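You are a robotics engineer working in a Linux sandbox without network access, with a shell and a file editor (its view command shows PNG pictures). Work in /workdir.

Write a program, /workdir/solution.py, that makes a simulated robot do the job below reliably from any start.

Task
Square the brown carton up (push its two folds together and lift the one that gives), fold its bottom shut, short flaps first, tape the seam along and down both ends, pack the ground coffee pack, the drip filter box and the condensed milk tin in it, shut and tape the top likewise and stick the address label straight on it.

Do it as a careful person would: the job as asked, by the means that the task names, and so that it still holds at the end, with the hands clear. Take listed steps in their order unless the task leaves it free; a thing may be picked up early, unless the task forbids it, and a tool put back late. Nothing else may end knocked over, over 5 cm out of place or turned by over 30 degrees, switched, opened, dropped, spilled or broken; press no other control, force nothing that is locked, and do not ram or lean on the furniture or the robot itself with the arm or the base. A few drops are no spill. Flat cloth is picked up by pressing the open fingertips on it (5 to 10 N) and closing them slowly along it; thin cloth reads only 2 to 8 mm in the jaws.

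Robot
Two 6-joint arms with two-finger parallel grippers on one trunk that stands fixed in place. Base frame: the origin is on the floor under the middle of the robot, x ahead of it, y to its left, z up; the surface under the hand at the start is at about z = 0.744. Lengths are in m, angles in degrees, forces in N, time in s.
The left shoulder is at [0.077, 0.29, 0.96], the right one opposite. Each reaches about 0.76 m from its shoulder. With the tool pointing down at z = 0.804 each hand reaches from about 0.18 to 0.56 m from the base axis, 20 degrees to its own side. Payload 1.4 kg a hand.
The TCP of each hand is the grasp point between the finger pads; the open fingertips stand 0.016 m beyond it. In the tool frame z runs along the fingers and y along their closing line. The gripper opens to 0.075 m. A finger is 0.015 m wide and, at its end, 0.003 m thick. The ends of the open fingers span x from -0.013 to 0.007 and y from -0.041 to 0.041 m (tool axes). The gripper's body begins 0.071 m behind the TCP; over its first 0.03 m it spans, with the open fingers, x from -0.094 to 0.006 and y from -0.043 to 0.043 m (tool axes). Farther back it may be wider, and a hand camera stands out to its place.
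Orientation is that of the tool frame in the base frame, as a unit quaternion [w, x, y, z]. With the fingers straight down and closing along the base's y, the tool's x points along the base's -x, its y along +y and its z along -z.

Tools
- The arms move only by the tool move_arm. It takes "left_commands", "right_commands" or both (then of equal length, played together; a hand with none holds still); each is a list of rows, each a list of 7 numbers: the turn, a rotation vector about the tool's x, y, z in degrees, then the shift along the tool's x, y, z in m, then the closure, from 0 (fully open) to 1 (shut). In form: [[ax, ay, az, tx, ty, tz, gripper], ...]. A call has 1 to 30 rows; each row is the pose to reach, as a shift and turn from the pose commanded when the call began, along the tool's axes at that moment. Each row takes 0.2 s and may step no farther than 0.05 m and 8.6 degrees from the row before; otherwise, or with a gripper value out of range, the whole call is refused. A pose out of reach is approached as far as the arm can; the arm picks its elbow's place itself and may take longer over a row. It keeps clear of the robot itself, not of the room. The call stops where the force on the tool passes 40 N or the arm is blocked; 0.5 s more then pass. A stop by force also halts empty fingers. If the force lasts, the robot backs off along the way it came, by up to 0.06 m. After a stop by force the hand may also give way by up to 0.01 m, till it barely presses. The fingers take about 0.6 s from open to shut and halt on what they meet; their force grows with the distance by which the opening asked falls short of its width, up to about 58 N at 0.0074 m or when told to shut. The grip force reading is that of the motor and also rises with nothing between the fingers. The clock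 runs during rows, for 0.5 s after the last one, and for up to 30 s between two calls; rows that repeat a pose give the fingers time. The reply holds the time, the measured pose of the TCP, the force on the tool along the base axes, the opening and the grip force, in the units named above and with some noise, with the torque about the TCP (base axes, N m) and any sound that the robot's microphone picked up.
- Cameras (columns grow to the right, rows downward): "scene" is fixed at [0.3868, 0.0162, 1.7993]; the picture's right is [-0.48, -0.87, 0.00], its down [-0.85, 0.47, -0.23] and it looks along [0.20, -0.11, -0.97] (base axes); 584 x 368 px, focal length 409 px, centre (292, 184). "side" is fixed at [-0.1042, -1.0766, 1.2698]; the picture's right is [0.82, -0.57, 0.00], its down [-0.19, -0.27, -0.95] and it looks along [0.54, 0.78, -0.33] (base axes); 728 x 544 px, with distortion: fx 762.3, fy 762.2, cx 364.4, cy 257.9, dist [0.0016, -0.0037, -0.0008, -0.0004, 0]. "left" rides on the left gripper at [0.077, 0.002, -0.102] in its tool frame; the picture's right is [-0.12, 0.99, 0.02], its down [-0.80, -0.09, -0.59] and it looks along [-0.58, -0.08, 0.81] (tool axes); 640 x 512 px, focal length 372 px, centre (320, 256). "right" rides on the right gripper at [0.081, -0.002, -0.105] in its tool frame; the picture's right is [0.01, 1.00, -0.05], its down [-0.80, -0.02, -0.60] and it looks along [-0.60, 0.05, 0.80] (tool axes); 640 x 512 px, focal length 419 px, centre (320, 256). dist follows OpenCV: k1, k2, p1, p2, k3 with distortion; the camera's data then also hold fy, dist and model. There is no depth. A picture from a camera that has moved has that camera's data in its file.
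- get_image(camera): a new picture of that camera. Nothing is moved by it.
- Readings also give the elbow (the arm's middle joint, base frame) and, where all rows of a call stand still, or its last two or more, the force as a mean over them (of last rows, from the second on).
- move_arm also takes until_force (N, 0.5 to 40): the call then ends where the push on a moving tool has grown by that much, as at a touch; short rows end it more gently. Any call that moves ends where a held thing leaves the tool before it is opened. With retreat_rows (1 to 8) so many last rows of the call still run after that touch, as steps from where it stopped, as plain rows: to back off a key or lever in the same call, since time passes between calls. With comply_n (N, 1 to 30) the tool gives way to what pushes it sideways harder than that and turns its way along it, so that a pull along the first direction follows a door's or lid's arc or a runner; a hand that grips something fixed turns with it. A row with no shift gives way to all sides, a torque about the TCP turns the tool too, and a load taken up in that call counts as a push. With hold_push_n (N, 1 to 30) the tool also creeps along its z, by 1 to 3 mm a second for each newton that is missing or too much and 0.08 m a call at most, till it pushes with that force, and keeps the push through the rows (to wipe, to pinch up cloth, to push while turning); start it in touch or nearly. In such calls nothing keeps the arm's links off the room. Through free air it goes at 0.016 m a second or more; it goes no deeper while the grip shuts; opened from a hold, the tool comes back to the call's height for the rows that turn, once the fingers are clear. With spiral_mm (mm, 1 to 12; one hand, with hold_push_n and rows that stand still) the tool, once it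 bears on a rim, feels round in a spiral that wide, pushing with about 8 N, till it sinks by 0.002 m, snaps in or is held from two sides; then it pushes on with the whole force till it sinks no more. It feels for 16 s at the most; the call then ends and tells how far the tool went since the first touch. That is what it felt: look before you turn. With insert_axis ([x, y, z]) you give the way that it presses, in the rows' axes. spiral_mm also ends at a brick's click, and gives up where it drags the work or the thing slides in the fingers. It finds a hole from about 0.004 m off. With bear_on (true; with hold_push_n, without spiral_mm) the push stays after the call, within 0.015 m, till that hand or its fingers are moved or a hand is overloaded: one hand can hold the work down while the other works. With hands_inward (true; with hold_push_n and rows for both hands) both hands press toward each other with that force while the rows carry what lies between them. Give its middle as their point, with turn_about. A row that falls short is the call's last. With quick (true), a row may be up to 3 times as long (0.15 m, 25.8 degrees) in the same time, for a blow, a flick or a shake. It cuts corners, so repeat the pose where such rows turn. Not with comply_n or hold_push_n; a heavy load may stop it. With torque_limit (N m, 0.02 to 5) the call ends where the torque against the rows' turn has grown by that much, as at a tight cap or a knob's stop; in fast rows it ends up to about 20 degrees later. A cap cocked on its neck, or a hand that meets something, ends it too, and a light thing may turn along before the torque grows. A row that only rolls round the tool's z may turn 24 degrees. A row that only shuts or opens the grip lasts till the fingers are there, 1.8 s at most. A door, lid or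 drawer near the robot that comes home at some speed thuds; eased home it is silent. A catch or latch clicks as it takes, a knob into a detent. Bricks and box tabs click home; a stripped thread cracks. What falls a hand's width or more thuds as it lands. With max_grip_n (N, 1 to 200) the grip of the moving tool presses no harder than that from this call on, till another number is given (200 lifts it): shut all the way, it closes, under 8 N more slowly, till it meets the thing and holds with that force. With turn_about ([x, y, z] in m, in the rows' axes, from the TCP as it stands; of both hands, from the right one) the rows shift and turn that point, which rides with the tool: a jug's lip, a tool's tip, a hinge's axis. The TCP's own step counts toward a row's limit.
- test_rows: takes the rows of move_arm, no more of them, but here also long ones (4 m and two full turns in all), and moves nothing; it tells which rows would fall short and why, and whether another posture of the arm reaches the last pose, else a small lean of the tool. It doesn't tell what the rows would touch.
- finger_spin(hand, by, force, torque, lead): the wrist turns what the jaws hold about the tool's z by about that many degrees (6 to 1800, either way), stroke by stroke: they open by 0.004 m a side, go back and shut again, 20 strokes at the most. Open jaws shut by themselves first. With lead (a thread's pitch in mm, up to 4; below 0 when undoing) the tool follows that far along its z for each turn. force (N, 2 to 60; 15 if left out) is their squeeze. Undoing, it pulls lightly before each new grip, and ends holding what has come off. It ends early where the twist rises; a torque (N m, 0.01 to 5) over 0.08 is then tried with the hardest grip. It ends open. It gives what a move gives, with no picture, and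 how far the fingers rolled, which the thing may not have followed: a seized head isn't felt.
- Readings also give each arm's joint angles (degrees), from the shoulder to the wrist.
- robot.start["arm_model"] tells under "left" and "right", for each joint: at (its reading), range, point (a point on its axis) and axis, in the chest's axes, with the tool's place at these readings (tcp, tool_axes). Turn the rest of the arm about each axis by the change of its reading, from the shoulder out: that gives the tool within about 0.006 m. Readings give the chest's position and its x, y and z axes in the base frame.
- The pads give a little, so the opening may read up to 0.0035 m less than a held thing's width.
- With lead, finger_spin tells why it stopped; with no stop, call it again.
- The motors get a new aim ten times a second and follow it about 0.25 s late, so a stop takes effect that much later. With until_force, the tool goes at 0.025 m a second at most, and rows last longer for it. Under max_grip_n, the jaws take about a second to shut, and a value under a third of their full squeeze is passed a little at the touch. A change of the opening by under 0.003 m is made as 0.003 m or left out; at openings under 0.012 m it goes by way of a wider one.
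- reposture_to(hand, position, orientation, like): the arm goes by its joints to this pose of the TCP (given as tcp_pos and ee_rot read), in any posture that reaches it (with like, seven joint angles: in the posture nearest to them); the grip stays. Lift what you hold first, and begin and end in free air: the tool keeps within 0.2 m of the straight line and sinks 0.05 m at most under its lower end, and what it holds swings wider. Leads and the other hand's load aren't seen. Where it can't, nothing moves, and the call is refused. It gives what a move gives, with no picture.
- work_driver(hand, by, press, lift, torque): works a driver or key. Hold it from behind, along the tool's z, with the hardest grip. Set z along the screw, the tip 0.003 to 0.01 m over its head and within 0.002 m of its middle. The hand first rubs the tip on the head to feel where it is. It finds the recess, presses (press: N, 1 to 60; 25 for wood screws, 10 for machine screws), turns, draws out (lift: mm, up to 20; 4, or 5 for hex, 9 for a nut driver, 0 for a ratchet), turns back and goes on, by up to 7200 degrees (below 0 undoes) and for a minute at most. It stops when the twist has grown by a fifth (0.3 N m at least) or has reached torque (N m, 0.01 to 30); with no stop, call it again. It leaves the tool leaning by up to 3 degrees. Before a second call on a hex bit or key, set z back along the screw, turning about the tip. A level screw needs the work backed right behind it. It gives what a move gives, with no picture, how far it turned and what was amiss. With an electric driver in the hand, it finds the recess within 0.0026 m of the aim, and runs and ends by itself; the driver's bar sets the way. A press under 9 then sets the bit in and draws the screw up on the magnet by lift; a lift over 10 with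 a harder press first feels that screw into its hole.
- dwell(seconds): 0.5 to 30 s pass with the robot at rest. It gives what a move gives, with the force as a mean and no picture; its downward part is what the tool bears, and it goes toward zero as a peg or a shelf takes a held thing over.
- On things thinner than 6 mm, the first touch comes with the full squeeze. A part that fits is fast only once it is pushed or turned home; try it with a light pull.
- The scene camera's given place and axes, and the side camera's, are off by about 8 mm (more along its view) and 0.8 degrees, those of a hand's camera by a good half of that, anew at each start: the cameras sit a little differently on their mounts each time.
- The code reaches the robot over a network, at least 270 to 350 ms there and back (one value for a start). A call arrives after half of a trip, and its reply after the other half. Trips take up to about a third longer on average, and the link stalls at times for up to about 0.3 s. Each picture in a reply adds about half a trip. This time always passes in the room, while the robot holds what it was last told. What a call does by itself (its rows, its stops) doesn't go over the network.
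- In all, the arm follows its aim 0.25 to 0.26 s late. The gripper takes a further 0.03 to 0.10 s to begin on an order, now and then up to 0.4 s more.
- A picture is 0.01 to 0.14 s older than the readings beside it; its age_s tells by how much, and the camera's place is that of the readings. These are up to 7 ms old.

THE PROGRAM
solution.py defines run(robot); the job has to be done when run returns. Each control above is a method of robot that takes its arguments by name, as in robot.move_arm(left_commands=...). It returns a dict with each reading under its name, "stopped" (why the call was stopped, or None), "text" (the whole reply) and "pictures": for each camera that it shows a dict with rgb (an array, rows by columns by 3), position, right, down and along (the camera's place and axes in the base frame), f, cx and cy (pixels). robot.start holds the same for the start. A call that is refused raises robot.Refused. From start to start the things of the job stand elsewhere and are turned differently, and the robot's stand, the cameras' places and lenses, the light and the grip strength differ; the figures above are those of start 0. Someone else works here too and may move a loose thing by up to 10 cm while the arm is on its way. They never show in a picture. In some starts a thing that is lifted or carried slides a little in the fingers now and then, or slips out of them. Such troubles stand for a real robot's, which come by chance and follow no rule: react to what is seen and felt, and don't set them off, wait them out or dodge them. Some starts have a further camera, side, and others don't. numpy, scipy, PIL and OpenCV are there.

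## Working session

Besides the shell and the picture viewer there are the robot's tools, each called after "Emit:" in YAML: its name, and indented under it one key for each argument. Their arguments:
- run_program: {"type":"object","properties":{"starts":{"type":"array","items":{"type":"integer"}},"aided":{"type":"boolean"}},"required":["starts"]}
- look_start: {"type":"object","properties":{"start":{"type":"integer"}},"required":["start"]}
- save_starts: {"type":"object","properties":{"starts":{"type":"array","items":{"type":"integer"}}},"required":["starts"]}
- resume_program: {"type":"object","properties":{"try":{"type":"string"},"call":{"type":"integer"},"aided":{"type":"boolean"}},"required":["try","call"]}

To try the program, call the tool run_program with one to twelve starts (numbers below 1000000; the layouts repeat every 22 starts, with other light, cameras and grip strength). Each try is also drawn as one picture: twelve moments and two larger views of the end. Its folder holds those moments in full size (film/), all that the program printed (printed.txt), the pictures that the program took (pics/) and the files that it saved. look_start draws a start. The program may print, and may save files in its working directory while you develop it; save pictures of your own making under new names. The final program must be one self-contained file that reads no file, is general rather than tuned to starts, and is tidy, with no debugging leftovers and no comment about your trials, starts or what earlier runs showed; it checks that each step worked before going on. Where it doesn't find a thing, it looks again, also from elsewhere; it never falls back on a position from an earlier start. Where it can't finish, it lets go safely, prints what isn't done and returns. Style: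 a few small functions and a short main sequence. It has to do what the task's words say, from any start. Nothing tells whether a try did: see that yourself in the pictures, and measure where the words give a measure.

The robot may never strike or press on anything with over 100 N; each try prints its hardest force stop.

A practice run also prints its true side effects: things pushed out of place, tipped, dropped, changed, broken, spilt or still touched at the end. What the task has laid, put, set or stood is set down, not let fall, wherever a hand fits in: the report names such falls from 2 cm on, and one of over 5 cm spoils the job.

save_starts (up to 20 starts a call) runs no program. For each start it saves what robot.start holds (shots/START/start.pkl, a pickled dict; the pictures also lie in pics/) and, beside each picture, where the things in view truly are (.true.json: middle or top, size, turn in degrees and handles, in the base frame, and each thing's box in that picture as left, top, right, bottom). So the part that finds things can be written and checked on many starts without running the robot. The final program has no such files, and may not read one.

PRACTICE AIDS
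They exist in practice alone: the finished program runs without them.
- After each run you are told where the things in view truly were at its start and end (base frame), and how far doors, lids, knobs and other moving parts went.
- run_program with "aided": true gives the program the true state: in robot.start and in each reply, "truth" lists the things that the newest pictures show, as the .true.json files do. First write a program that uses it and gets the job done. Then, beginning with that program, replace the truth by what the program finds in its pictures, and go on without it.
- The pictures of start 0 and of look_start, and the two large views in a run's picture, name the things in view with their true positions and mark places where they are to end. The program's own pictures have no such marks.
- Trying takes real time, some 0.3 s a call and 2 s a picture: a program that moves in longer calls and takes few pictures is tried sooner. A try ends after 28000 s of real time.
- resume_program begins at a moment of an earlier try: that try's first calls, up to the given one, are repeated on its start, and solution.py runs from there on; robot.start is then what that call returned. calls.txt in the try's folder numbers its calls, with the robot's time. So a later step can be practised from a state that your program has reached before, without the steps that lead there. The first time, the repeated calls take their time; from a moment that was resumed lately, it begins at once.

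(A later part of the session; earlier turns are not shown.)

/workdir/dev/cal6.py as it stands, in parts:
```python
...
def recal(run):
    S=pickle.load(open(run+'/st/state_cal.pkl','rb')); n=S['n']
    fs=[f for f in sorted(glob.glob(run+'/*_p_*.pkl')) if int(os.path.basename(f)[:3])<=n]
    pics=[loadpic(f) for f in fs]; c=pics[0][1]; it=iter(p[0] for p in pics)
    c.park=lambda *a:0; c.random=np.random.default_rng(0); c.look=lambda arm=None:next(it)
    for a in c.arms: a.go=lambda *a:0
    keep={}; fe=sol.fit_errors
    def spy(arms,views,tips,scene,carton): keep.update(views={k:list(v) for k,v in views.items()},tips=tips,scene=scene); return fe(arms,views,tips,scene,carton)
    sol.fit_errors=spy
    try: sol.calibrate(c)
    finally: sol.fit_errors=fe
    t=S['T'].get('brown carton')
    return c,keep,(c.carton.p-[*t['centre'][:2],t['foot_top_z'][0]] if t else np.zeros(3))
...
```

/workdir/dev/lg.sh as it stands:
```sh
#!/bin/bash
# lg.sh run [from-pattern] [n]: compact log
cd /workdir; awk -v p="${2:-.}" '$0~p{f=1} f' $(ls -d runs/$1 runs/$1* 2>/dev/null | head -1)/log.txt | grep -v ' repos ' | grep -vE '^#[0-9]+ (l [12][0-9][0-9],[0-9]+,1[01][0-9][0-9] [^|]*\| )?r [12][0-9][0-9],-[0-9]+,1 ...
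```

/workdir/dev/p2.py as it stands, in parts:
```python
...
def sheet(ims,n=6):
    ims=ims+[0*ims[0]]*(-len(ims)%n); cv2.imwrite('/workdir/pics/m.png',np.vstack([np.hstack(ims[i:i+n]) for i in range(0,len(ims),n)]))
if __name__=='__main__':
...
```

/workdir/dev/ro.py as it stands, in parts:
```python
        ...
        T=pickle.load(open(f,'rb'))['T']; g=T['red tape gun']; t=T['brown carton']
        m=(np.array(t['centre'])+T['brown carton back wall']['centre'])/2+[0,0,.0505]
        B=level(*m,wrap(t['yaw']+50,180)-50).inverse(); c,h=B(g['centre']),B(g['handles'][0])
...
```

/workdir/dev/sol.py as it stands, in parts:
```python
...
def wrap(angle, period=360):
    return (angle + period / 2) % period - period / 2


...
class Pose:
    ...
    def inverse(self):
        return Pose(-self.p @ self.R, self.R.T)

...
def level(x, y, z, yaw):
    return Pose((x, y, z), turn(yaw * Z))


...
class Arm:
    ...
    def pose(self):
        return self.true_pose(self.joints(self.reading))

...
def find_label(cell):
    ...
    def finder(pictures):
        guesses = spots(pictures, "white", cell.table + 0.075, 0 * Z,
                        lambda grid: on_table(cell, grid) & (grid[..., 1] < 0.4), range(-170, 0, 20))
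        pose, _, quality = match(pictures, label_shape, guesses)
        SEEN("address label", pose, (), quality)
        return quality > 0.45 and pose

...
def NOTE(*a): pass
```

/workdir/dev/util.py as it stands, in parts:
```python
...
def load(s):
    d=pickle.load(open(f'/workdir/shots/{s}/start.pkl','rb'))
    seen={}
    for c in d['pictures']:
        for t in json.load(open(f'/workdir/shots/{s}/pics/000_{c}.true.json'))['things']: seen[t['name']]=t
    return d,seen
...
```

```bash
cd /workdir; cat > dev/sq2.py <<'E'
import glob,re,sys,numpy as np
for run in [r for a in sys.argv[1:] for r in sorted(glob.glob('/workdir/runs/'+a))]:
    L=open(run+'/log.txt').read(); L=L[max(L.find('MARK room'),0):]; L=L[:L.find('MARK tube')].split('\n'); out=[]
    P=lambda l:np.array(re.search(r'\[(-?\d+),(-?\d+),(\d+) yaw (-?\d+)',l).groups(),float)
    for i,l in enumerate(L):
        if 'SEEN carton' in l and '[' in l: last=P(l)
        if l.startswith('   q ['):
            a=np.array([np.cos(np.radians(last[3])),np.sin(np.radians(last[3]))]); H=[x for x in L[:i] if x[:1]=='#'][-3:]
            R=lambda x,h:np.array(re.search(h+r' (-?\d+),(-?\d+),(\d+)',x).groups(),float)
            f=np.array(re.search(r'F=(-?\d+),(-?\d+)',H[1]).groups(),float)
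            out.append(f"yaw{last[3]:.0f} slid{-(P(l)-last)[:2]@a:.0f} F{f@a:.0f} span{(R(H[1],'r')-R(H[0],'l'))[:2]@a:.0f}>{(R(H[2],'r')-R(H[2],'l'))[:2]@a:.0f} dz{R(H[2],'r')[2]-R(H[1],'r')[2]:.0f}")
    print(run.split('start')[1],' | '.join(out),'->',last[[0,1,3]].astype(int))
E
python3 dev/sq2.py '08[123]_*'; W=150 dev/lg.sh 083_start123 'MARK tube' 9 | cut -c1-220; W=150 dev/lg.sh 083_start101 'MARK tube' 9 | cut -c1-220
```

```text
46 yaw-106 slid11 F6 span388>373 dz-1 -> [ 436 -158 -105]
50 yaw-108 slid15 F3 span387>372 dz1 -> [ 467 -111 -110]
52 yaw-95 slid15 F4 span387>373 dz-1 -> [ 428 -137  -98]
54 yaw-114 slid13 F4 span386>373 dz2 -> [ 472  -21 -115]
56 yaw-105 slid12 F5 span386>373 dz0 -> [ 434  -83 -105]
57  -> [ 291 -195 -116]
58 yaw-105 slid8 F6 span388>374 dz-1 -> [ 423 -170 -106]
62 yaw-97 slid14 F4 span386>371 dz-1 -> [ 450 -132  -98]
70 yaw-116 slid13 F4 span386>374 dz1 -> [ 438  -83 -116]
73 yaw-97 slid17 F3 span384>370 dz0 -> [ 464 -132  -97]
75 yaw-100 slid12 F5 span385>371 dz-1 -> [ 446 -122 -102]
77 yaw-85 slid16 F4 span386>371 dz0 -> [466 -84 -84]
78 yaw-117 slid17 F3 span384>372 dz3 -> [ 449  -29 -117]
79  -> [ 320 -198 -113]
81 yaw-110 slid9 F7 span385>372 dz0 -> [ 448  -74 -110]
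82 yaw-100 slid14 F6 span385>371 dz1 -> [ 464  -96 -100]
83 yaw-106 slid15 F4 span385>371 dz1 -> [ 451 -125 -107]
85 yaw-93 slid13 F4 span386>371 dz-1 -> [455 -73 -92]
86 yaw-107 slid16 F1 span382>371 dz1 -> [ 476  -50 -108]
87 yaw-103 slid9 F7 span385>371 dz0 -> [ 433 -154 -103]
100 yaw-113 slid12 F2 span383>333 dz23 | yaw-113 slid7 F1 span382>331 dz24 | yaw-113 slid15 F4 span386>373 dz2 -> [ 452   -9 -113]
101 yaw-114 slid14 F2 span385>336 dz23 | yaw-112 slid14 F4 span382>371 dz2 -> [ 425  -38 -112]
123 yaw-114 slid17 F1 span383>337 dz21 | yaw-114 slid9 F1 span382>335 dz20 | yaw-114 slid15 F2 span382>335 dz21 | yaw-113 slid18 F0 span384>337 dz21 | yaw-112 slid10 F2 span382>335 dz23 | yaw-112 slid19 F1 span383>370 dz2 -> [ 445   -1 -114]
88 yaw-86 slid18 F4 span387>373 dz0 -> [440 -72 -87]
89 yaw-90 slid12 F6 span386>372 dz0 -> [450 -69 -91]
93 yaw-105 slid15 F4 span386>372 dz1 -> [ 445 -124 -105]
MARK tube 295
  SEEN carton 392,19 -114 0 q=0.95 err -2,-1,-2/0 [445,-1,737 yaw -114 tilt 0] lw=85
  NOTE raising 0.954
#301 l 309,89,887 d=-3,2,-3/1 F=0,-1,3 g=75
  CLOSE -2,1 1 q=0.97
#304 l 354,67,884 d=-3,0,-6/2 F=-2,0,3 g=75
#305 l 359,64,902 d=1,-3,12/4 F=1,-2,-2 g=3
#306 l 487,-135,1019 d=9,-15,30/8 F=-6,3,8 g=3
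#307 l 486,-141,1012 d=7,-22,43/9 F=-7,4,19 g=3
MARK tube 331
  SEEN carton 371,-15 -112 0 q=0.95 err 0,-1,0/0 [425,-38,737 yaw -112 tilt 0] lw=85
  NOTE raising 0.358
#337 l 282,53,880 d=-7,2,-9/3 F=0,0,1 g=75
  CLOSE -1,3 1 q=0.96
#340 l 332,31,885 d=-3,-1,-5/1 F=0,-1,2 g=75
#341 l 336,29,901 d=2,-3,11/5 F=-1,0,4 g=3
#342 l 495,-140,1029 d=13,-16,42/10 F=-7,6,14 g=3
#343 l 485,-143,1013 d=3,-20,47/9 F=-10,9,22 g=3
```

```bash
cd /workdir; W=140 dev/lg.sh 083_start100 'MARK top' 34 | cut -c1-200; sed -i 's/out.append(f"yaw/d=np.array(re.search(r"d=(-?\\d+),(-?\\d+)",H[1]).groups(),float); out.append(f"lag{d@a:.1f} yaw/' dev/sq2.py; python3 dev/sq2.py '08[123]_*' | sed -E 's/ yaw-[0-9]+//g; s/ span[0-9]+>/>/g; s/ dz-?[0-9]+//g; s/ ->.*//' | tr '\n' ';'
```

```text
MARK top 719
  SEEN carton 433,-245 -54 0 q=0.88 err 0,1,2/-1 [486,-204,789 yaw -53 tilt 90] btf=90 ftf=90 ltf=90 rtf=90
  CLOSE 65,-190 25 q=0.78
  SEEN addres 659,-27 -117  q=0.77 err -1,1/0
  NOTE label grip -1 0.6
#730 l 552,29,920 d=-1,1,-1/1 F=-1,2,2 g=38
#731 l 570,21,832 d=1,2,-1/1 F=-4,2,4 g=38
#732 l 570,19,833 d=1,1,0/1 F=0,0,2 g=38
  CLOSE 0,0 0 q=0.75
#735 l 609,-5,818 d=0,-2,3/1 F=-4,2,3 g=38
#736 l 612,-6,825 d=2,-3,10/2 F=1,0,1 g=0 stopped in row 1 (left hand): the force on the tool passed its limit at 47 N (the readings are fro
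  NOTE STOPPED stick_label stopped in row 1 (left hand): the force on the tool passed its limit at 47 N (the readings are from after the sto
#737 l 577,12,963 d=2,-1,0/1 F=0,1,-2 g=0
#738 l 542,29,1103 d=3,-3,3/1 F=1,1,-2 g=0
  SEEN carton 433,-247 -53 -1 q=0.56 err 2,0,2/0 [486,-204,789 yaw -53 tilt 90] btf=90 ftf=90 ltf=90 rtf=90
  CLOSE 65,-187 24 q=0.77
  SEEN addres 530,-429 -156  q=0.35 err 272,-589/-32
  SEEN addres 646,-302 -125  q=0.24 err 353,-512/-15
  SEEN addres 649,-302 -121  q=0.09 err 433,-418/17
  SEEN addres 530,-409 -44  q=0.42 err 248,-662/-35
  SEEN addres 649,-302 -123  q=0.14 err 420,-396/17
FAILED the label was not found
MARK end 764
46 lag6.0 slid11 F6>373;50 lag2.9 slid15 F3>372;52 lag1.0 slid15 F4>373;54 lag3.6 slid13 F4>373;56 lag3.2 slid12 F5>373;57 ;58 lag6.1 slid8 F6>374;62 lag1.1 slid14 F4>371;70 lag2.7 slid13 F4>374;73 lag0.0 slid17 F3>370;75 lag2.0 slid12 F5>371;77 lag-0.1 slid16 F4>371;78 lag1.4 slid17 F3>372;79 ;81 lag5.0 slid9 F7>372;82 lag2.1 slid14 F6>371;83 lag2.2 slid15 F4>371;85 lag1.9 slid13 F4>371;86 lag0.0 slid16 F1>371;87 lag5.1 slid9 F7>371;100 lag0.4 slid12 F2>333 | lag-0.9 slid7 F1>331 | lag3.4 slid15 F4>373;101 lag0.0 slid14 F2>336 | lag1.9 slid14 F4>371;123 lag-0.9 slid17 F1>337 | lag-0.9 slid9 F1>335 | lag-0.9 slid15 F2>335 | lag0.4 slid18 F0>337 | lag-1.3 slid10 F2>335 | lag-0.6 slid19 F1>370;88 lag1.0 slid18 F4>373;89 lag4.0 slid12 F6>372;93 lag1.9 slid15 F4>372;
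```

```bash
cd /workdir; cat > dev/lb.py <<'E'
from p2 import *
import re,os
tiles=[]
for run in [r for a in sys.argv[1:] for r in sorted(glob.glob('/workdir/runs/'+a))]:
    L=open(run+'/log.txt').read(); i=L.find('NOTE label grip')
    if i<0: continue
    m=re.search(r'CLOSE.*\n#\d+ l \S+ (\S+) .*\n#(\d+) l \S+ (\S+) F=\S+,(\S+)',L[i:]); S=pickle.load(open(f'{run}/st/state_{m[2]}.pkl','rb')); c=pickle.loads(S['cell']); t=S['T']['address label']
    lab=level(*(t['centre']+S['gauge']),t['yaw']).inverse(); E=pickle.load(open(f'{run}/st/state_end.pkl','rb'))['T']
    mid=(np.array(E['brown carton']['centre'])+E['brown carton back wall']['centre'])/2
    print(run.split('start')[1],I(lab(c.left.pose(POINT))*1000),m[1][2:-2].split(',')[2],m[3][2:-2].split(',')[2],'F'+m[4],'on',I(level(*mid,E['brown carton']['yaw']).inverse()(E['address label']['centre'])[:2]*1000),I([wrap(E['address label']['yaw']-E['brown carton']['yaw'],90)]),end=' | ')
    m=re.search(r'#(\d+) .*\n  NOTE peeled',L)
    if m: tiles.append(cv2.resize(cv2.imread(f'{run}/{int(m[1])+1}_p_left.png'),None,fx=.45,fy=.45))
tiles.append(cv2.resize(cv2.imread('/workdir/runs/083_start100/733_p_left.png'),None,fx=.45,fy=.45))
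cv2.imwrite('/workdir/pics/m.png',np.hstack(tiles[-4:]))
E
cd dev; python3 lb.py '08[123]_*'
```

```text
46 3,-41,-2 1 9 F7 on -5,34 -1 | 50 5,-40,-1 1 10 F6 on -1,31 -3 | 52 -1,-41,1 3 9 F4 on -4,31 0 | 54 4,-41,0 1 10 F4 on 1,32 -2 | 58 3,-41,-4 2 6 F4 on -6,33 -1 | 62 5,-42,-3 1 8 F5 on -1,37 -1 | 70 4,-38,-3 0 9 F6 on -4,34 -1 | 73 8,-42,-2 1 9 F5 on -6,37 -2 | 75 6,-37,-4 1 7 F4 on -8,39 0 | 77 2,-40,-6 2 5 F4 on -9,34 -1 | 78 4,-42,-4 2 7 F5 on -5,34 -1 | 81 4,-40,-2 1 8 F5 on -2,34 -2 | 82 1,-41,-2 2 9 F4 on -3,30 0 | 83 6,-38,-4 0 7 F4 on -3,31 0 | 85 0,-38,-5 1 4 F2 on -6,28 -1 | 86 8,-36,-3 1 9 F5 on 1,34 -1 | 87 0,-43,-1 2 9 F6 on -7,31 0 | 100 6,-42,-1 3 10 F1 on -394,43 3 | 88 2,-42,-6 3 4 F3 on -17,29 0 | 89 2,-39,-3 1 8 F6 on -3,31 -1 | 93 0,-41,-4 4 6 F2 on -3,33 1 | 
```

View /workdir/pics/m.png

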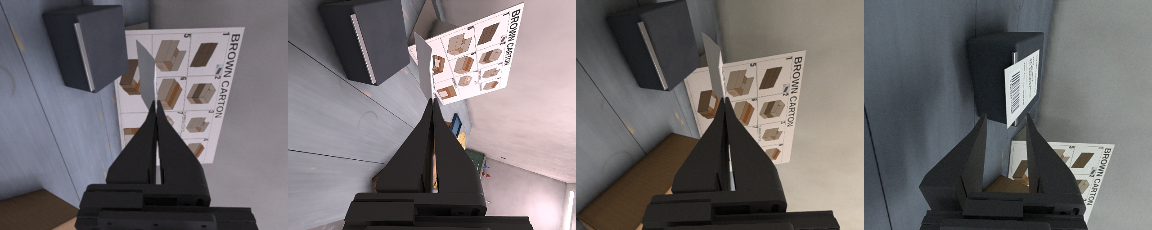

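```bash
cd /workdir && ls && wc -l src/*.py && cat src/a_geometry.py src/b_arm.py
```

```text
dev
pics
runs
shots
solution.py
src
start0
  114 src/a_geometry.py
  242 src/b_arm.py
  100 src/c_pictures.py
  144 src/d_calibrate.py
   48 src/e_things.py
  148 src/f_cell.py
  240 src/g_seeing.py
  205 src/h_handling.py
  244 src/i_erect.py
  150 src/j_fold.py
  139 src/k_tape.py
   51 src/l_pack.py
   67 src/m_label.py
   80 src/n_main.py
    5 src/z_dev.py
 1977 total
"""Erects a flat carton, tapes its bottom, packs it, tapes its top and labels it."""
from collections import namedtuple
from contextlib import contextmanager, suppress
from functools import partial
from itertools import cycle

import cv2
import numpy as np
from scipy import ndimage
from scipy.optimize import least_squares, minimize
from scipy.spatial.transform import Rotation

# ---------------------------------------------------------------- geometry

X, Y, Z = np.eye(3)
DOWN = np.diag([-1.0, 1.0, -1.0])


class Failed(Exception):
    """A step could not be done."""


class Stopped(Failed):
    """A move or a grip did not go as planned; the step may be tried again."""


def expect(condition, trouble):
    if not condition:
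        raise Stopped(trouble)


def unit(v):
    return np.asarray(v, float) / np.linalg.norm(v)


def turn(vector):
    """Rotation matrix of a rotation vector in degrees."""
    return cv2.Rodrigues(np.radians(np.asarray(vector, float)))[0]


def turn_of(matrix):
    """Rotation vector, in degrees, of a rotation matrix."""
    return Rotation.from_matrix(matrix).as_rotvec(degrees=True)


def heading(v):
    return np.degrees(np.arctan2(v[1], v[0]))


def wrap(angle, period=360):
    return (angle + period / 2) % period - period / 2


def axes(z, x):
    """Orientation with the given z axis and its x axis as near to x as can be."""
    z = unit(z)
    x = unit(x - z * (z @ x))
    return np.stack([x, np.cross(z, x), z], 1)


class Pose:
    """A rigid placement; `@` chains placements, a call maps points."""

    def __init__(self, p=(0, 0, 0), R=np.eye(3)):
        self.p, self.R = np.array(p, float), np.array(R, float)

    def __matmul__(self, other):
        return Pose(self(other.p), self.R @ other.R)

    def __call__(self, points):
        return np.asarray(points, float) @ self.R.T + self.p

    def __add__(self, shift):
        return Pose(self.p + shift, self.R)

    def __sub__(self, shift):
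        return Pose(self.p - shift, self.R)

    def inverse(self):
        return Pose(-self.p @ self.R, self.R.T)

    def toward(self, other, share):
        return Pose(self.p + share * (other.p - self.p), self.R @ turn(share * turn_of(self.R.T @ other.R)))

    def distance(self, other):
        """Metres and degrees between two poses."""
        return np.linalg.norm(other.p - self.p), np.linalg.norm(turn_of(self.R.T @ other.R))

    def is_near(self, other, metres, degrees):
        return np.less(self.distance(other), (metres, degrees)).all()

    def nudged(self, x):
        """Shifted by x[:3] millimetres and turned by x[3:] degrees along its own axes."""
        return self @ Pose(x[:3] / 1000, turn(x[3:6]))


def level(x, y, z, yaw):
    return Pose((x, y, z), turn(yaw * Z))


def placing(local, point, R):
    """The pose with orientation R that puts its own point `local` on `point`."""
    return Pose(point - R @ local, R)


def box_corners(x, y, z):
    return np.array([(a, b, c) for a in x for b in y for c in z], float)


def filled(corners, count):
    """Points along all lines between these corners."""
    return np.linspace(corners[:, None], corners, count).reshape(-1, 3)


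# ---------------------------------------------------------------- arms

JOINT_LOW = np.array([-148, -88, 27, -88, 2, -118])
JOINT_HIGH = np.array([173, 118, 175, 88, 178, 118])
UPPER_ARM, FOREARM, WRIST = 0.264, np.array([0.245, 0, 0.06]), 0.074
HAND = np.array([0.044, 0, 0.1663])
STIFFNESS = np.array([160, 220, 190, 17, 15, 10])
FRICTION = np.array([0.08, 0.2, 0.2, 0.6, 0.8, 0.85])
OPENING, EMPTY, TIP = 0.075, 0.0008, 0.016
OPEN, SHUT = 0.0, 1.0


class Arm:
    """One arm. Poses are true ones: `error` maps them to and from what the motors read."""

    load = (0.0, np.zeros(3))  # weight of what is held, and its place in the tool's frame
    origin = None  # where it took what it holds
    busy = False  # whether it holds the carton
    wanted = lead = np.zeros(6)  # the last joint angles asked for, and how far they were led against friction

    def __init__(self, robot, side):
        self.robot, self.side = robot, side
        self.sign = 1 if side == "right" else -1
        self.shoulder = np.array([0.06, -0.3 * self.sign, 0.96])
        self.error = np.zeros(17)  # joint offsets 6, sag 2, shift 3, camera mount 6
        self.note(robot.start)
        self.command = self.aim = self.reading
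        self.home = self.joints(self.reading)
        self.grip = OPEN
        self.mount = self.reading.inverse() @ Picture(robot.start["pictures"][side]).pose

    def note(self, reply):
        w, *xyz = reply[self.side + "_ee_rot"]
        self.reading = Pose(reply[self.side + "_tcp_pos"], Rotation.from_quat([*xyz, w]).as_matrix())
        self.force = np.array(reply[self.side + "_wrist_force"])
        self.posture = reply.get(self.side + "_joint angles")
        self.gap = reply[self.side + "_finger_gap"]

    def chain(self, q):
        """Tool pose, joint places and joint axes at joint angles q."""
        s = self.sign
        R = turn(s * q[0] * Z)
        across, shoulder = R[:, 1], self.shoulder + 0.02 * R[:, 0]
        R = R @ turn(q[1] * Y)
        elbow = shoulder + UPPER_ARM * R[:, 2]
        R = R @ turn((q[2] - 90) * Y)
        pitch = elbow + R @ FOREARM
        R = R @ turn(q[3] * Y)
        wrist, yaw_axis = pitch + WRIST * R[:, 0], -s * R[:, 2]
        R = R @ turn(s * (90 - q[4]) * Z) @ turn(s * q[5] * X) @ turn(90 * Y)
        return (Pose(wrist + R @ HAND, R), np.array([self.shoulder, shoulder, elbow, pitch, wrist, wrist]),
                np.array([s * Z, across, across, across, yaw_axis, s * R[:, 2]]))

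    def joints(self, pose):
        """Joint angles for a tool pose; beyond reach they leave their ranges."""
        wrist = pose(-HAND) - self.shoulder
        swing = heading(wrist)
        M = turn(-swing * Z) @ pose.R @ turn(-90 * Y)
        pitch = np.arctan2(-M[2, 0], M[0, 0])
        out, up = np.hypot(*wrist[:2]) - 0.02 - WRIST * np.cos(pitch), wrist[2] + WRIST * np.sin(pitch)
        fore = np.linalg.norm(FOREARM)
        cosine = (out ** 2 + up ** 2 - UPPER_ARM ** 2 - fore ** 2) / (2 * UPPER_ARM * fore)
        bend = np.arccos(np.clip(cosine, -1, 1)) - max(cosine - 1, 0)
        lean = np.arctan2(out, up) - np.arctan2(fore * np.sin(bend), UPPER_ARM + fore * np.cos(bend))
        elbow = bend + np.arctan2(FOREARM[2], FOREARM[0])
        return np.degrees([np.radians(self.sign * swing), lean, elbow, pitch + np.pi / 2 - lean - elbow,
                           np.pi / 2 - self.sign * np.arcsin(np.clip(M[1, 0], -1, 1)),
                           self.sign * np.arctan2(-M[1, 2], M[1, 1])])

    def true_pose(self, q):
        """Where the tool is when the motors read q."""
        pose, places, directions = self.chain(q)
        centres = np.array([(places[1] + places[2]) / 2, (places[2] + places[3]) / 2,
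                            places[4] - 0.05 * self.sign * directions[4], places[4] + 0.066 * pose.R[:, 2]])
        borne = np.triu(np.ones((4, 4))) * [14.4, 9.6, 4.6, 8.8]
        levers = borne @ centres - borne.sum(1)[:, None] * places[1:5]
        torques = levers[:, 0] * directions[1:5, 1] - levers[:, 1] * directions[1:5, 0]
        bent = q + self.error[:6] + np.r_[0, self.error[6:8].repeat(2) * torques, 0]
        shift = self.error[8:11] / 1000
        jacobian = np.r_[np.cross(directions, pose.p - places).T, directions.T]
        effort = np.degrees(np.linalg.norm(np.linalg.solve(jacobian + 1e-9 * np.eye(6), np.r_[shift, 0, 0, 0])))
        return self.chain(bent)[0] + shift * (14 / max(effort, 14)) ** 2

    def solve(self, pose):
        """Motor angles that bring the tool to a true pose; beyond reach, its place counts more than its turn."""
        def misfit(q):
            reached = self.true_pose(q)
            return np.r_[1000 * (reached(TIP * Z) - pose(TIP * Z)), turn_of(pose.R.T @ reached.R) / 2]

        wanted = self.joints(pose)
        q = wanted.clip(JOINT_LOW, JOINT_HIGH)
        for _ in range(4):
            q = np.clip(q + wanted - self.joints(self.true_pose(q)), JOINT_LOW, JOINT_HIGH)
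        if np.abs(misfit(q)).max() > 0.7:
            q = least_squares(misfit, q, bounds=(JOINT_LOW, JOINT_HIGH), method="dogbox", max_nfev=8).x
        return q

    def margin(self, *poses):
        """Degrees left, over these poses, to the nearest joint limit."""
        q = np.array([self.joints(pose - self.error[8:11] / 1000) for pose in poses]) - self.error[:6]
        return min((q - JOINT_LOW).min(), (JOINT_HIGH - q).min())

    def eased(self, pose):
        """The pose, leant away from the shoulder as far as is needed to reach it."""
        hinge = np.cross(unit((pose.p - self.shoulder) * [1, 1, 0]), Z)
        return max((Pose(pose.p, turn(lean * hinge) @ pose.R) for lean in range(0, 50, 3)),
                   key=lambda leant: min(self.margin(leant), 6))

    @property
    def pose(self):
        return self.true_pose(self.joints(self.reading))

    def swing(self, q, count=5):
        """Poses along a straight line in joint space from the present aim to q."""
        start = self.joints(self.command)
        return [self.true_pose(start + (q - start) * (k + 1) / count) for k in range(count)]

    def facing(self, point):
        """Joint angles, with the hand drawn back, at which its camera sees a point."""
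        off = point - self.shoulder
        slope = np.degrees(np.arctan2(np.hypot(*off[:2]) - 0.05, 0.21 - off[2]))
        swing = np.clip(self.sign * heading(off), -70 if self.sign > 0 else 2, 45)
        return np.array([swing, -32, 106, np.clip(126 - slope, 55, 84), 90, 0])

    def camera_pose(self, picture):
        """True pose of the hand camera that took this picture."""
        q = self.joints(picture.told @ self.mount.inverse())
        return (self.true_pose(q) @ self.mount).nudged(self.error[11:])

    def look(self):
        picture = Picture(self.robot.get_image(camera=self.side)["pictures"][self.side])
        picture.pose = self.camera_pose(picture)
        return picture

    def go(self, *steps, **options):
        move({self: steps}, **options)

    def fly(self, pose, *steps, **options):
        fly({self: (pose, *steps)}, **options)

    def jaws(self, closure, **options):
        """Shuts or opens the fingers and waits till they have come to rest."""
        self.go(closure, closure, **options)
        for _ in range(4):
            before = self.gap
            if abs(before - OPENING * (1 - closure)) < 0.004:
                break
            self.go(closure)
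            if abs(self.gap - before) < 0.0015:
                break

    def bend(self, q, force, point):
        """Degrees that the soft joints have to be led by to press with a force at a point of the tool."""
        pose, places, directions = self.chain(q)
        return np.degrees(np.cross(directions, pose(point) - places) @ force / STIFFNESS)

    def pressing(self, pose, force, point=TIP * Z):
        """The aim that presses with this force when the tool is held at `pose`."""
        q = self.solve(pose)
        return self.true_pose(q + self.bend(q, force, point))

    def order(self, pose):
        """The pose to command next for a true one, the load and the joints' friction allowed for."""
        q = self.solve(pose)
        self.wanted, self.lead = q, np.clip(self.lead + 2 * (q - self.wanted), -FRICTION, FRICTION)
        weight, point = self.load
        return self.chain(np.clip(q + self.lead + self.bend(q, weight * Z, point), JOINT_LOW, JOINT_HIGH))[0]

    def resync(self):
        """In free air: makes the robot's commanded pose agree with ours again after stops have shifted it."""
        off = self.joints(self.reading) - self.wanted
        if (np.abs(off) > 0.5 + 1.3 * FRICTION + 0.1 * self.load[0]).any():
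            *xyz, w = Rotation.from_matrix(self.command.R).as_quat().tolist()
            with suppress(self.robot.Refused):
                self.note(self.robot.reposture_to(hand=self.side, position=self.command.p.tolist(),
                                                  orientation=[w, *xyz], like=self.posture))

    def settle(self, pose):
        """Goes to a pose in free air and returns the shift that makes up for the joints falling short of it."""
        shift = np.zeros(3)
        for _ in range(3):
            self.go(pose + shift, self.grip)
            short = pose.p - self.pose.p
            if not 0.002 < np.linalg.norm(short) < 0.02:
                break
            shift += 0.7 * short
        return shift


def plan_rows(ways, speed, spin):
    """Splits the arms' steps (poses, or closures of the grip) into rows of equal number."""
    now = {arm: (arm.aim, arm.grip) for arm in ways}
    rows = []
    for index in range(max(map(len, ways.values()))):
        goal, count = dict(now), 1
        for arm, steps in ways.items():
            step = steps[index] if index < len(steps) else now[arm][0]
            if isinstance(step, Pose):
                goal[arm] = (step, now[arm][1])
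                metres, degrees = now[arm][0].distance(step)
                count = max(count, int(np.ceil(max(metres / speed, degrees / spin) / 0.2 - 1e-6)))
            else:
                goal[arm] = (now[arm][0], step)
        rows += [{arm: (now[arm][0].toward(goal[arm][0], (k + 1) / count), goal[arm][1]) for arm in ways}
                 for k in range(count)]
        now = goal
    return rows


def move(ways, speed=0.18, spin=36, **options):
    """Moves arms through their steps together."""
    rows = plan_rows(ways, speed, spin)
    for first in range(0, len(rows), 30):
        batch, commands, ends = rows[first:first + 30], {}, {}
        for arm in ways:
            commands[arm.side + "_commands"], ends[arm] = [], arm.command
            for row in batch:
                wanted = arm.order(row[arm][0])
                metres, degrees = ends[arm].distance(wanted)
                ends[arm] = ends[arm].toward(wanted, 1 / max(1, metres / 0.049, degrees / 8.4))
                step = arm.command.inverse() @ ends[arm]
                commands[arm.side + "_commands"].append(np.r_[turn_of(step.R), step.p, row[arm][1]].tolist())
        reply = arm.robot.move_arm(**commands, **options)
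        short = "out of reach" in reply["text"]
        for arm in arm.pair:
            arm.note(reply)
            if arm in ways:
                arm.command, (arm.aim, arm.grip) = ends[arm], batch[-1][arm]
            if reply["stopped"] or short and arm in ways:
                arm.command, arm.aim = arm.reading, arm.pose
            if arm in ways and "left the tool" in reply["text"]:
                arm.origin, arm.load = None, Arm.load
        expect(not reply["stopped"] and not short, reply["stopped"] or "a pose was out of reach")


def fly(ways, **options):
    """Like move, but each arm goes to its first pose, in free air, by the shortest way of its joints."""
    move({arm: [*arm.swing(arm.solve(steps[0]))[:-1], *steps] for arm, steps in ways.items()}, **options)
    for arm in ways:
        arm.resync()
```

```bash
cd /workdir && cat src/i_erect.py src/n_main.py
```

```text
# ---------------------------------------------------------------- erecting and turning the carton
# The erected carton's frame lies in the middle of the opening that is worked on: x to the right along the seam.

POINT = np.array([-0.003, 0, TIP])
LYING = Pose((0, -0.0505, 0.077), turn(90 * X))  # the carton on a long wall, mouth to the robot
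# Where both arms reach best for each step: x, y and yaw.
STATIONS = {"fold bottom": (0.44, -0.19, -72), "tape bottom": (0.43, -0.21, -49), "pack": (0.41, -0.27, -62),
            "fold top": (0.45, -0.27, -72), "tape top": (0.43, -0.25, -52)}
SQUEEZE = 10  # N, between the hands
SQUARING_HANDS = Thing(Pose((0.075, 0.02, 0.04)), (0.56, 0.12, 0.08))
FOOTPRINT = Thing(Pose(0.09 * Z), (0.224, 0.154, 0.18))


def plan_stations(cell):
    """The carton's foot for each step, drawn back where the feeder or the leaflet stands near; returns the room taken."""
    near = [cell.things["feeder"], *cell.fixtures]
    for name, (x, y, yaw) in STATIONS.items():
        for back in np.arange(0, 0.041, 0.005):
            cell.stations[name] = level(x, y, cell.table, yaw) - back * cell.edge.R[:, 0]
            if clearance(FOOTPRINT.at(cell.stations[name]).foot(), near) > 0.025:
                break
    falling = np.linspace((-0.112, 0.165, 0.07), (0.112, 0.165, 0.07), 12)
    cell.stations["tip"], merit_ = best_of(
        places((0.34, 0.45, 0.02), (-0.23, 0.02, 0.02), cell.table, (-104, -60, 8)),
        lambda foot: 0.8 - 3 * np.linalg.norm(foot.p[:2] - (0.44, -0.15)) - abs(heading(foot.R[:, 0]) + 88) / 80,
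        lambda foot: clearance(foot(np.linspace(falling * [1, -0.5, 0], falling, 12)), near) / 0.025,
        lambda foot: clasp_merit(cell, foot, (-0.045, 0.127, 0, 0), (0.055, 0.114, 0, 0)),
        lambda foot: raising(cell, foot @ Pose(0.05 * Y) @ LYING, cell.stations["pack"] + SHORT * Z, SHORT)[1] + 0.3)
    NOTE("tip", (1000 * cell.stations["tip"].p[:2]).round(), round(heading(cell.stations["tip"].R[:, 0])), float(merit_))
    return [FOOTPRINT.at(foot) for foot in (*map(cell.stations.get, STATIONS), cell.stations["tip"], cell.stations["tip"] @ Pose(0.07 * Y))]


def prop(flat):
    """The left fingertips on the table against the fold that stays down."""
    return flat @ placing(POINT, np.array([-0.123, 0, 0.002]), axes(0.5 * X - Z, -Y))


def lever(flat, angle, out=0.0):
    """The right fingertips on the fold that lifts, with its wall raised by an angle."""
    return flat @ placing(POINT, [0.114 + out, 0, 0.0037] + turn(-angle * Y) @ X * 0.15, axes(-0.5 * X - Z, -Y))


def raising(cell, lying, goal, depth):
    """The left hand's poses as it comes to the lying carton's upper flap and stands it up, and their reach."""
    def way(slant, along):
        for share, out, dip in [(0, 0.101, 35)] + [(share, 0.051, 18 * (1 - share)) for share in np.linspace(0, 1, 11)]:
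            box = lying.toward(goal, share)
            box += (cell.table - box(box_corners((0,), (-0.077, 0.077), (-depth, FLAP)))[:, 2].min() + min(share, 0.2) / 10) * Z
            yield box @ HINGE["back"] @ Pose((along, 0, out), turn(dip * X) @ axes((-slant, 0, -1), X))

    return best_of([list(way(*hold)) for hold in ((0.78, 0.01), (1.15, 0.02), (1.5, 0.03), (0.5, 0.01))],
                   lambda poses: reach_merit(cell, cell.left, poses[0], *poses[1::2]))


def squaring_zones(cell, flat):
    """What the flat carton sweeps on its way to this pose, as it is squared there and as it is stood up."""
    lying, upright = Thing(Pose((-0.02, 0, 0.07)), (0.3, 0.254, 0.14)), cell.stations["fold bottom"]
    return ([Thing(cell.carton.toward(flat, share) @ FLAT.pose, 1.8 * FLAT.half) for share in (0.33, 0.67)]
            + [FLAT.at(flat), SQUARING_HANDS.at(flat), lying.at(flat), FOOTPRINT.at(flat.toward(upright, 0.5))])


def plan_squaring(cell):
    """A pose for the flat carton that both hands reach and that has few things in its way."""
    feet, upright = {name: thing.foot() for name, thing in cell.things.items()}, cell.stations["fold bottom"] + LONG * Z
    outline = FLAT.foot()

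    def handy(flat):
        return 1 - 5 * np.linalg.norm(flat.p[:2] - [0.41, -0.1]) - abs(heading(flat.R[:, 0]) + 88) / 80

    def room(flat):
        return min(handy(flat), cell.inboard(flat([[-0.14, 0, 0], [-0.11, -0.05, 0], [0.29, 0, 0]])).min() / 0.03,
                   clearance(flat(outline), cell.fixtures) / 0.015)

    def unhindered(flat):
        zones = squaring_zones(cell, flat)
        in_the_way = sum(clearance(feet[name], zones) < 0.008 for name in GOODS)
        return min(handy(flat) / (1 + in_the_way), *(clearance(feet[name], zones) / 0.02 for name in ("feeder", "gun")))

    return best_of(places((0.33, 0.5, 0.02), (-0.24, 0.03, 0.02), cell.table, (-120, -60, 8)), room,
                   lambda flat: reach_merit(cell, cell.left, prop(flat)),
                   lambda flat: reach_merit(cell, cell.right, lever(flat, 0, 0.02), lever(flat, 90, -0.02), lever(flat, 135, -0.03)),
                   unhindered, lambda flat: raising(cell, flat @ Pose(-0.04 * X) @ LYING, upright, LONG)[1])


def fingering(arm, point):
    """A pose with the fingertips down on a point, the camera turned off the trunk where that is near."""
    off = point - arm.shoulder
    lean, spin = (np.interp(np.hypot(*off[:2]), (0.19, 0.3, 0.49), by) for by in ((-5, -5, 24), (-75, 0, 0)))
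    leant = arm.eased(Pose(point, turn(heading(off) * Z) @ turn((18 * arm.sign, -lean, 0)) @ DOWN @ turn(spin * Z)))
    return placing(POINT, point, leant.R)


def drag_flat(cell, goal):
    """Slides the flat carton under the fingertips of both hands; tells whether it lies at the goal."""
    locate_carton(cell, flat_shape)
    start = cell.carton
    if start.is_near(goal, 0.016, 5):
        return True
    spots = {cell.left: np.array([-0.08, 0.025, 0.011])}
    spots[cell.right], _ = best_of(np.linspace((0.18, 0, 0.014), (0.14, 0.04, 0.014), 3),
                                   lambda spot: min(reach_merit(cell, cell.right, fingering(cell.right, start(spot + 0.06 * Z))), 0.7))

    def touch(arm, flat, lift=0.0, press=0, pull=0):
        way = goal(spots[arm]) - start(spots[arm])
        return arm.pressing(fingering(arm, flat(spots[arm] + lift * Z)), pull * way / max(np.linalg.norm(way), 0.03) - press * Z)

    fly({arm: [touch(arm, start, 0.14), SHUT, touch(arm, start, 0.03)] for arm in cell.arms})
    expect_unmoved(cell, flat_shape)
    move({arm: [touch(arm, start), touch(arm, start, 0, 8)] for arm in cell.arms}, speed=0.04)
    move({arm: [touch(arm, start.toward(goal, share), 0, 8, 4) for share in np.linspace(0, 1, 6)] for arm in cell.arms},
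         speed=0.06, spin=20)
    cell.carton = start.toward(goal, 0.85)
    move({arm: [touch(arm, goal, 0.02), touch(arm, goal, 0.15)] for arm in cell.arms})
    return False


def square_up(cell, heights):
    """Pushes the folds together and lifts the one that gives; tells whether the carton lies open."""
    (left, right), flat = cell.arms, cell.carton
    if find_carton(cell, carton_shape(LONG), flat @ Pose(-0.025 * X) @ LYING):
        return True
    locate_carton(cell, flat_shape)
    flat, along = cell.carton, cell.carton.R[:, 0]
    stop, beside = prop(flat), lever(flat, 0, 0.014) - 0.002 * Z
    fly({left: [left.eased(stop + 0.13 * Z), SHUT, stop + 0.03 * Z], right: [right.eased(beside + 0.13 * Z), SHUT, beside + 0.03 * Z]})
    expect_unmoved(cell, flat_shape)
    move({left: [stop, left.pressing(stop, -12 * Z)], right: [beside, right.pressing(beside, -5 * Z)]}, speed=0.03)
    stop, push = left.pose, lever(flat, 0, -0.02)
    push.p[2] = right.pose.p[2] + next(heights)
    right.go(push + 0.034 * along + 0.002 * Z, push + 0.03 * along, push, speed=0.02)
    move({left: [left.pressing(stop, 12 * along - 10 * Z)], right: [right.pressing(push, -20 * along)]}, speed=0.03)
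    SNAP('q')
    if span(cell) > 0.345:
        raise_walls(cell, flat + ((right.pose(POINT) - flat.p) @ along - 0.258) * along, stop)
    else:
        move({left: [stop], right: [push + 0.03 * along + 0.01 * Z]}, speed=0.06)
    move({arm: [arm.eased(arm.aim + 0.12 * Z)] for arm in cell.arms if arm.aim.p[2] < 1})
    return False


def span(cell):
    return np.linalg.norm(cell.right.pose(POINT) - cell.left.pose(POINT))


def raise_walls(cell, flat, stop):
    """Lifts the fold and, if the carton opens, bends the walls so far that they spring back to square."""
    left, right = cell.arms

    def arc(*steps):
        move({left: [left.pressing(stop, force / 2 * flat.R[:, 0] - 10 * Z) for _, force in steps],
              right: [right.pressing(lever(flat, angle), force * unit(flat(-0.11 * X) - lever(flat, angle)(POINT)))
                      for angle, force in steps]}, speed=0.05)

    arc((12, 24), (25, 18), (40, 7))
    NOTE("span", span(cell))
    if span(cell) > 0.365:
        arc((20, 7), (0, 7), (0, -4))
        return
    arc((55, 2), (70, 0), (85, 0))
    right.go(right.pressing(lever(flat, 88), -6 * Z), speed=0.03)
    left.go(stop, stop + 0.03 * Z - 0.005 * flat.R[:, 0], left.eased(stop + 0.2 * Z - 0.07 * flat.R[:, 0]))
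    cell.park(left)
    right.go(*[right.pressing(lever(flat, angle), -4 * Z) for angle in (95, 105, 115, 125, 135, *[143] * 8)], speed=0.05)
    SNAP('r')
    right.go(*[right.pressing(lever(flat, angle), -Z) for angle in (135, 125, 115, 105, 95, 90)],
             lever(flat, 90) + 0.04 * Z, speed=0.05)


def pinch(arm, pose, force):
    """Goes to a pose and shuts the fingers on a flap; if they miss it, they come out the way they went in."""
    start, closure = arm.aim, arm.grip
    arm.go(pose, speed=0.08)
    arm.jaws(SHUT, max_grip_n=force)
    if not EMPTY < arm.gap < 0.012:
        arm.jaws(closure)
        arm.go(start, speed=0.1)
        raise Stopped("the fingers missed the flap")


def stand_up(cell, station, depth):
    """Stands the lying carton up at a station, mouth upward; tells whether it stands."""
    left, goal, shape = cell.left, cell.stations[station] + depth * Z, carton_shape(depth)
    if locate_turned(cell, depth, cell.carton, goal) == 0:
        return True
    (before, first, *way), merit = raising(cell, cell.carton, goal, depth)
    NOTE("raising", merit)
    if merit < -0.5:
        shove(cell, cell.stations["tip"] @ Pose(-0.03 * Y), 0.05, 0.075, shape)
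        return False
    cell.park(cell.right)
    left.fly(before + 0.06 * Z, OPEN, before)
    expect_unmoved(cell, shape)
    pinch(left, first, 40)
    left.go(*way, speed=0.1, spin=25)
    left.go(way[-1] - 0.02 * Z, speed=0.04)
    left.jaws(0.3)
    left.go(left.eased(left.aim @ Pose(-0.08 * Z)))
    return False


def clasp(cell, foot, *steps):
    """Both hands' poses at the carton's end walls for steps of (y, z, distance off the wall, force)."""
    return {arm: [arm.pressing(placing(POINT, foot((arm.sign * (0.1158 + off), y, z)), axes((0.2, 0.6 * arm.sign, -1), -X)),
                               -force * arm.sign * foot.R[:, 0]) for y, z, off, force in steps] for arm in cell.arms}


def clasp_merit(cell, foot, *steps):
    return min(reach_merit(cell, arm, *poses) for arm, poses in clasp(cell, foot, *steps).items()) + 0.5


def slide(cell, goal, y, z, shape):
    """Takes the carton between the fingertips and slides its foot to a goal."""
    foot = level(*cell.carton.p[:2], cell.table, heading(cell.carton.R[:, 0]))
    coming = clasp(cell, foot, (y, z + 0.09, 0.05, 0), (y, z, 0.03, 0))
    expect(all(arm.margin(beside) > -15 for arm, (_, beside) in coming.items()), "the carton is out of reach")
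    fly({arm: [arm.eased(above), SHUT, beside] for arm, (above, beside) in coming.items()})
    expect_unmoved(cell, shape)
    move(clasp(cell, foot, (y, z, 0, 0), (y, z, 0, SQUEEZE)), speed=0.05)
    ways = [clasp(cell, foot.toward(goal, share), (y, z, 0, SQUEEZE)) for share in np.linspace(0, 1, 6)]
    move({arm: [way[arm][0] for way in ways] for arm in cell.arms}, speed=0.06)
    cell.carton = goal @ foot.inverse() @ cell.carton


def shove(cell, goal, y, z, shape):
    """Slides the carton, clasped at its own y and a height z, to a goal and lets go of it."""
    slide(cell, goal, y, z, shape)
    move(clasp(cell, goal, (y, z, 0, SQUEEZE), (y, z, 0, 0), (y, z + 0.005, 0.03, 0), (y, z + 0.11, 0.05, 0)), speed=0.09)


def tip_over(cell):
    """Lays the carton, which stands on its open flaps, down with its mouth to the robot; tells whether it lies."""
    foot, shape = cell.stations["tip"], carton_shape(SHORT)
    inverted = level(*cell.carton.p[:2], cell.table + FLAP, heading(cell.carton.R[:, 0])) @ Pose(R=turn(180 * X))
    if locate_turned(cell, SHORT, inverted, foot @ Pose(0.024 * Y) @ LYING) < 180:
        return True
    slide(cell, foot, -0.045, 0.127, shape)
    SNAP('t')
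    swing = (-0.03, 0.17), (-0.025, 0.186), (-0.02, 0.172), (0.015, 0.152), (0.04, 0.132), (0.055, 0.114)
    move(clasp(cell, foot, *[(y, z, 0, SQUEEZE) for y, z in swing]), speed=0.04)
    SNAP('u')
    move(clasp(cell, foot, (0.055, 0.114, 0, 0), (0.055, 0.12, 0.03, 0), (0, 0.22, 0.05, 0)), speed=0.09)
    return False


# ---------------------------------------------------------------- the job

def clear_away(cell, name, zones):
    """Moves one of the goods out of the zones; tells whether it needs no moving, or cannot be moved."""
    thing = find_goods(cell, name)
    foot = thing.pose.inverse()(thing.foot())
    return clearance(thing.foot(), zones) > 0.008 or not shift_goods(cell, name, lambda place: min(
        clearance(place(foot), zones) / 0.03 - 0.3, 1.3 - 2 * np.linalg.norm(place.p[:2] - [0.4, 0.1])))


def look_around(cell):
    calibrate(cell)
    MARK('cal')
    map_table(cell)
    find_label(cell)
    for name in GOODS:
        find_goods(cell, name)
    cell.stations["gun home"] = find_gun(cell)
    return True


def make_room(cell):
    """Clears the middle of the table and slides the flat carton there."""
    zones = plan_stations(cell)
    squaring = [zone.at(level(0.43, -0.13, cell.table, -95)) for zone in (FLAT, SQUARING_HANDS)]
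    cell.stations["gun rest"], _ = plan_gun_rest(cell, cell.stations["gun home"], [*zones, *squaring, cell.things["carton"]])
    insist(bring_gun, cell, "gun rest")
    flat, _ = plan_squaring(cell)
    zones += squaring_zones(cell, flat)
    for name in GOODS:
        if clearance(cell.things[name].foot(), zones) < 0.008:
            insist(clear_away, cell, name, zones)
    MARK('cleared')
    return insist(drag_flat, cell, flat)


def make_way(cell):
    """Slides the parcel off the gun's own place; tells whether that is free."""
    shape, home = carton_shape(SHORT, 90, 90), GUN.at(cell.stations["gun home"])
    locate_carton(cell, shape)
    if clearance(cell.things["carton"].foot(), [home]) > 0.03:
        return True
    goal, _ = best_of(places((0.34, 0.48, 0.02), (-0.22, 0, 0.02), cell.table, (-100, -60, 10)),
                      lambda foot: min(clearance(FOOTPRINT.at(foot).foot(), [home, *cell.obstacles("carton")]) / 0.07,
                                       cell.inboard(foot.p) / 0.09, 1.2 - np.linalg.norm((foot.p - cell.carton.p)[:2])),
                      lambda foot: clasp_merit(cell, foot, (0, 0.08, 0.03, 0)))
    shove(cell, goal, 0, 0.075, shape)
    return False


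def job():
    """The steps in their order: what each does, its function and its arguments."""
    return [("finding the things", look_around),
            ("making room", make_room),
            ("squaring the carton up", square_up, cycle((0.0105, 0.012, 0.009))),
            ("standing it on its top", stand_up, "fold bottom", LONG),
            ("shutting and taping its bottom", shut_and_tape, "bottom", LONG),
            ("laying it down", tip_over),
            ("standing it on its bottom", stand_up, "pack", SHORT),
            *[(f"packing the {name}", pack, name) for name in GOODS],
            ("shutting and taping its top", shut_and_tape, "top", SHORT),
            ("sticking the label on", stick_label),
            ("freeing the tape gun's place", make_way),
            ("putting the tape gun back", bring_gun, "gun home")]


def run(robot):
    cell, steps = Cell(robot), job()
    try:
        while steps:
            _, step, *args = steps[0]
            insist(step, cell, *args)
            del steps[0]
    except (Failed, robot.Refused) as trouble:
        print(f"Not done: {', '.join(step[0] for step in steps)} ({trouble}).")
        retreat(cell)
    with suppress(Stopped):
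        cell.park()
```

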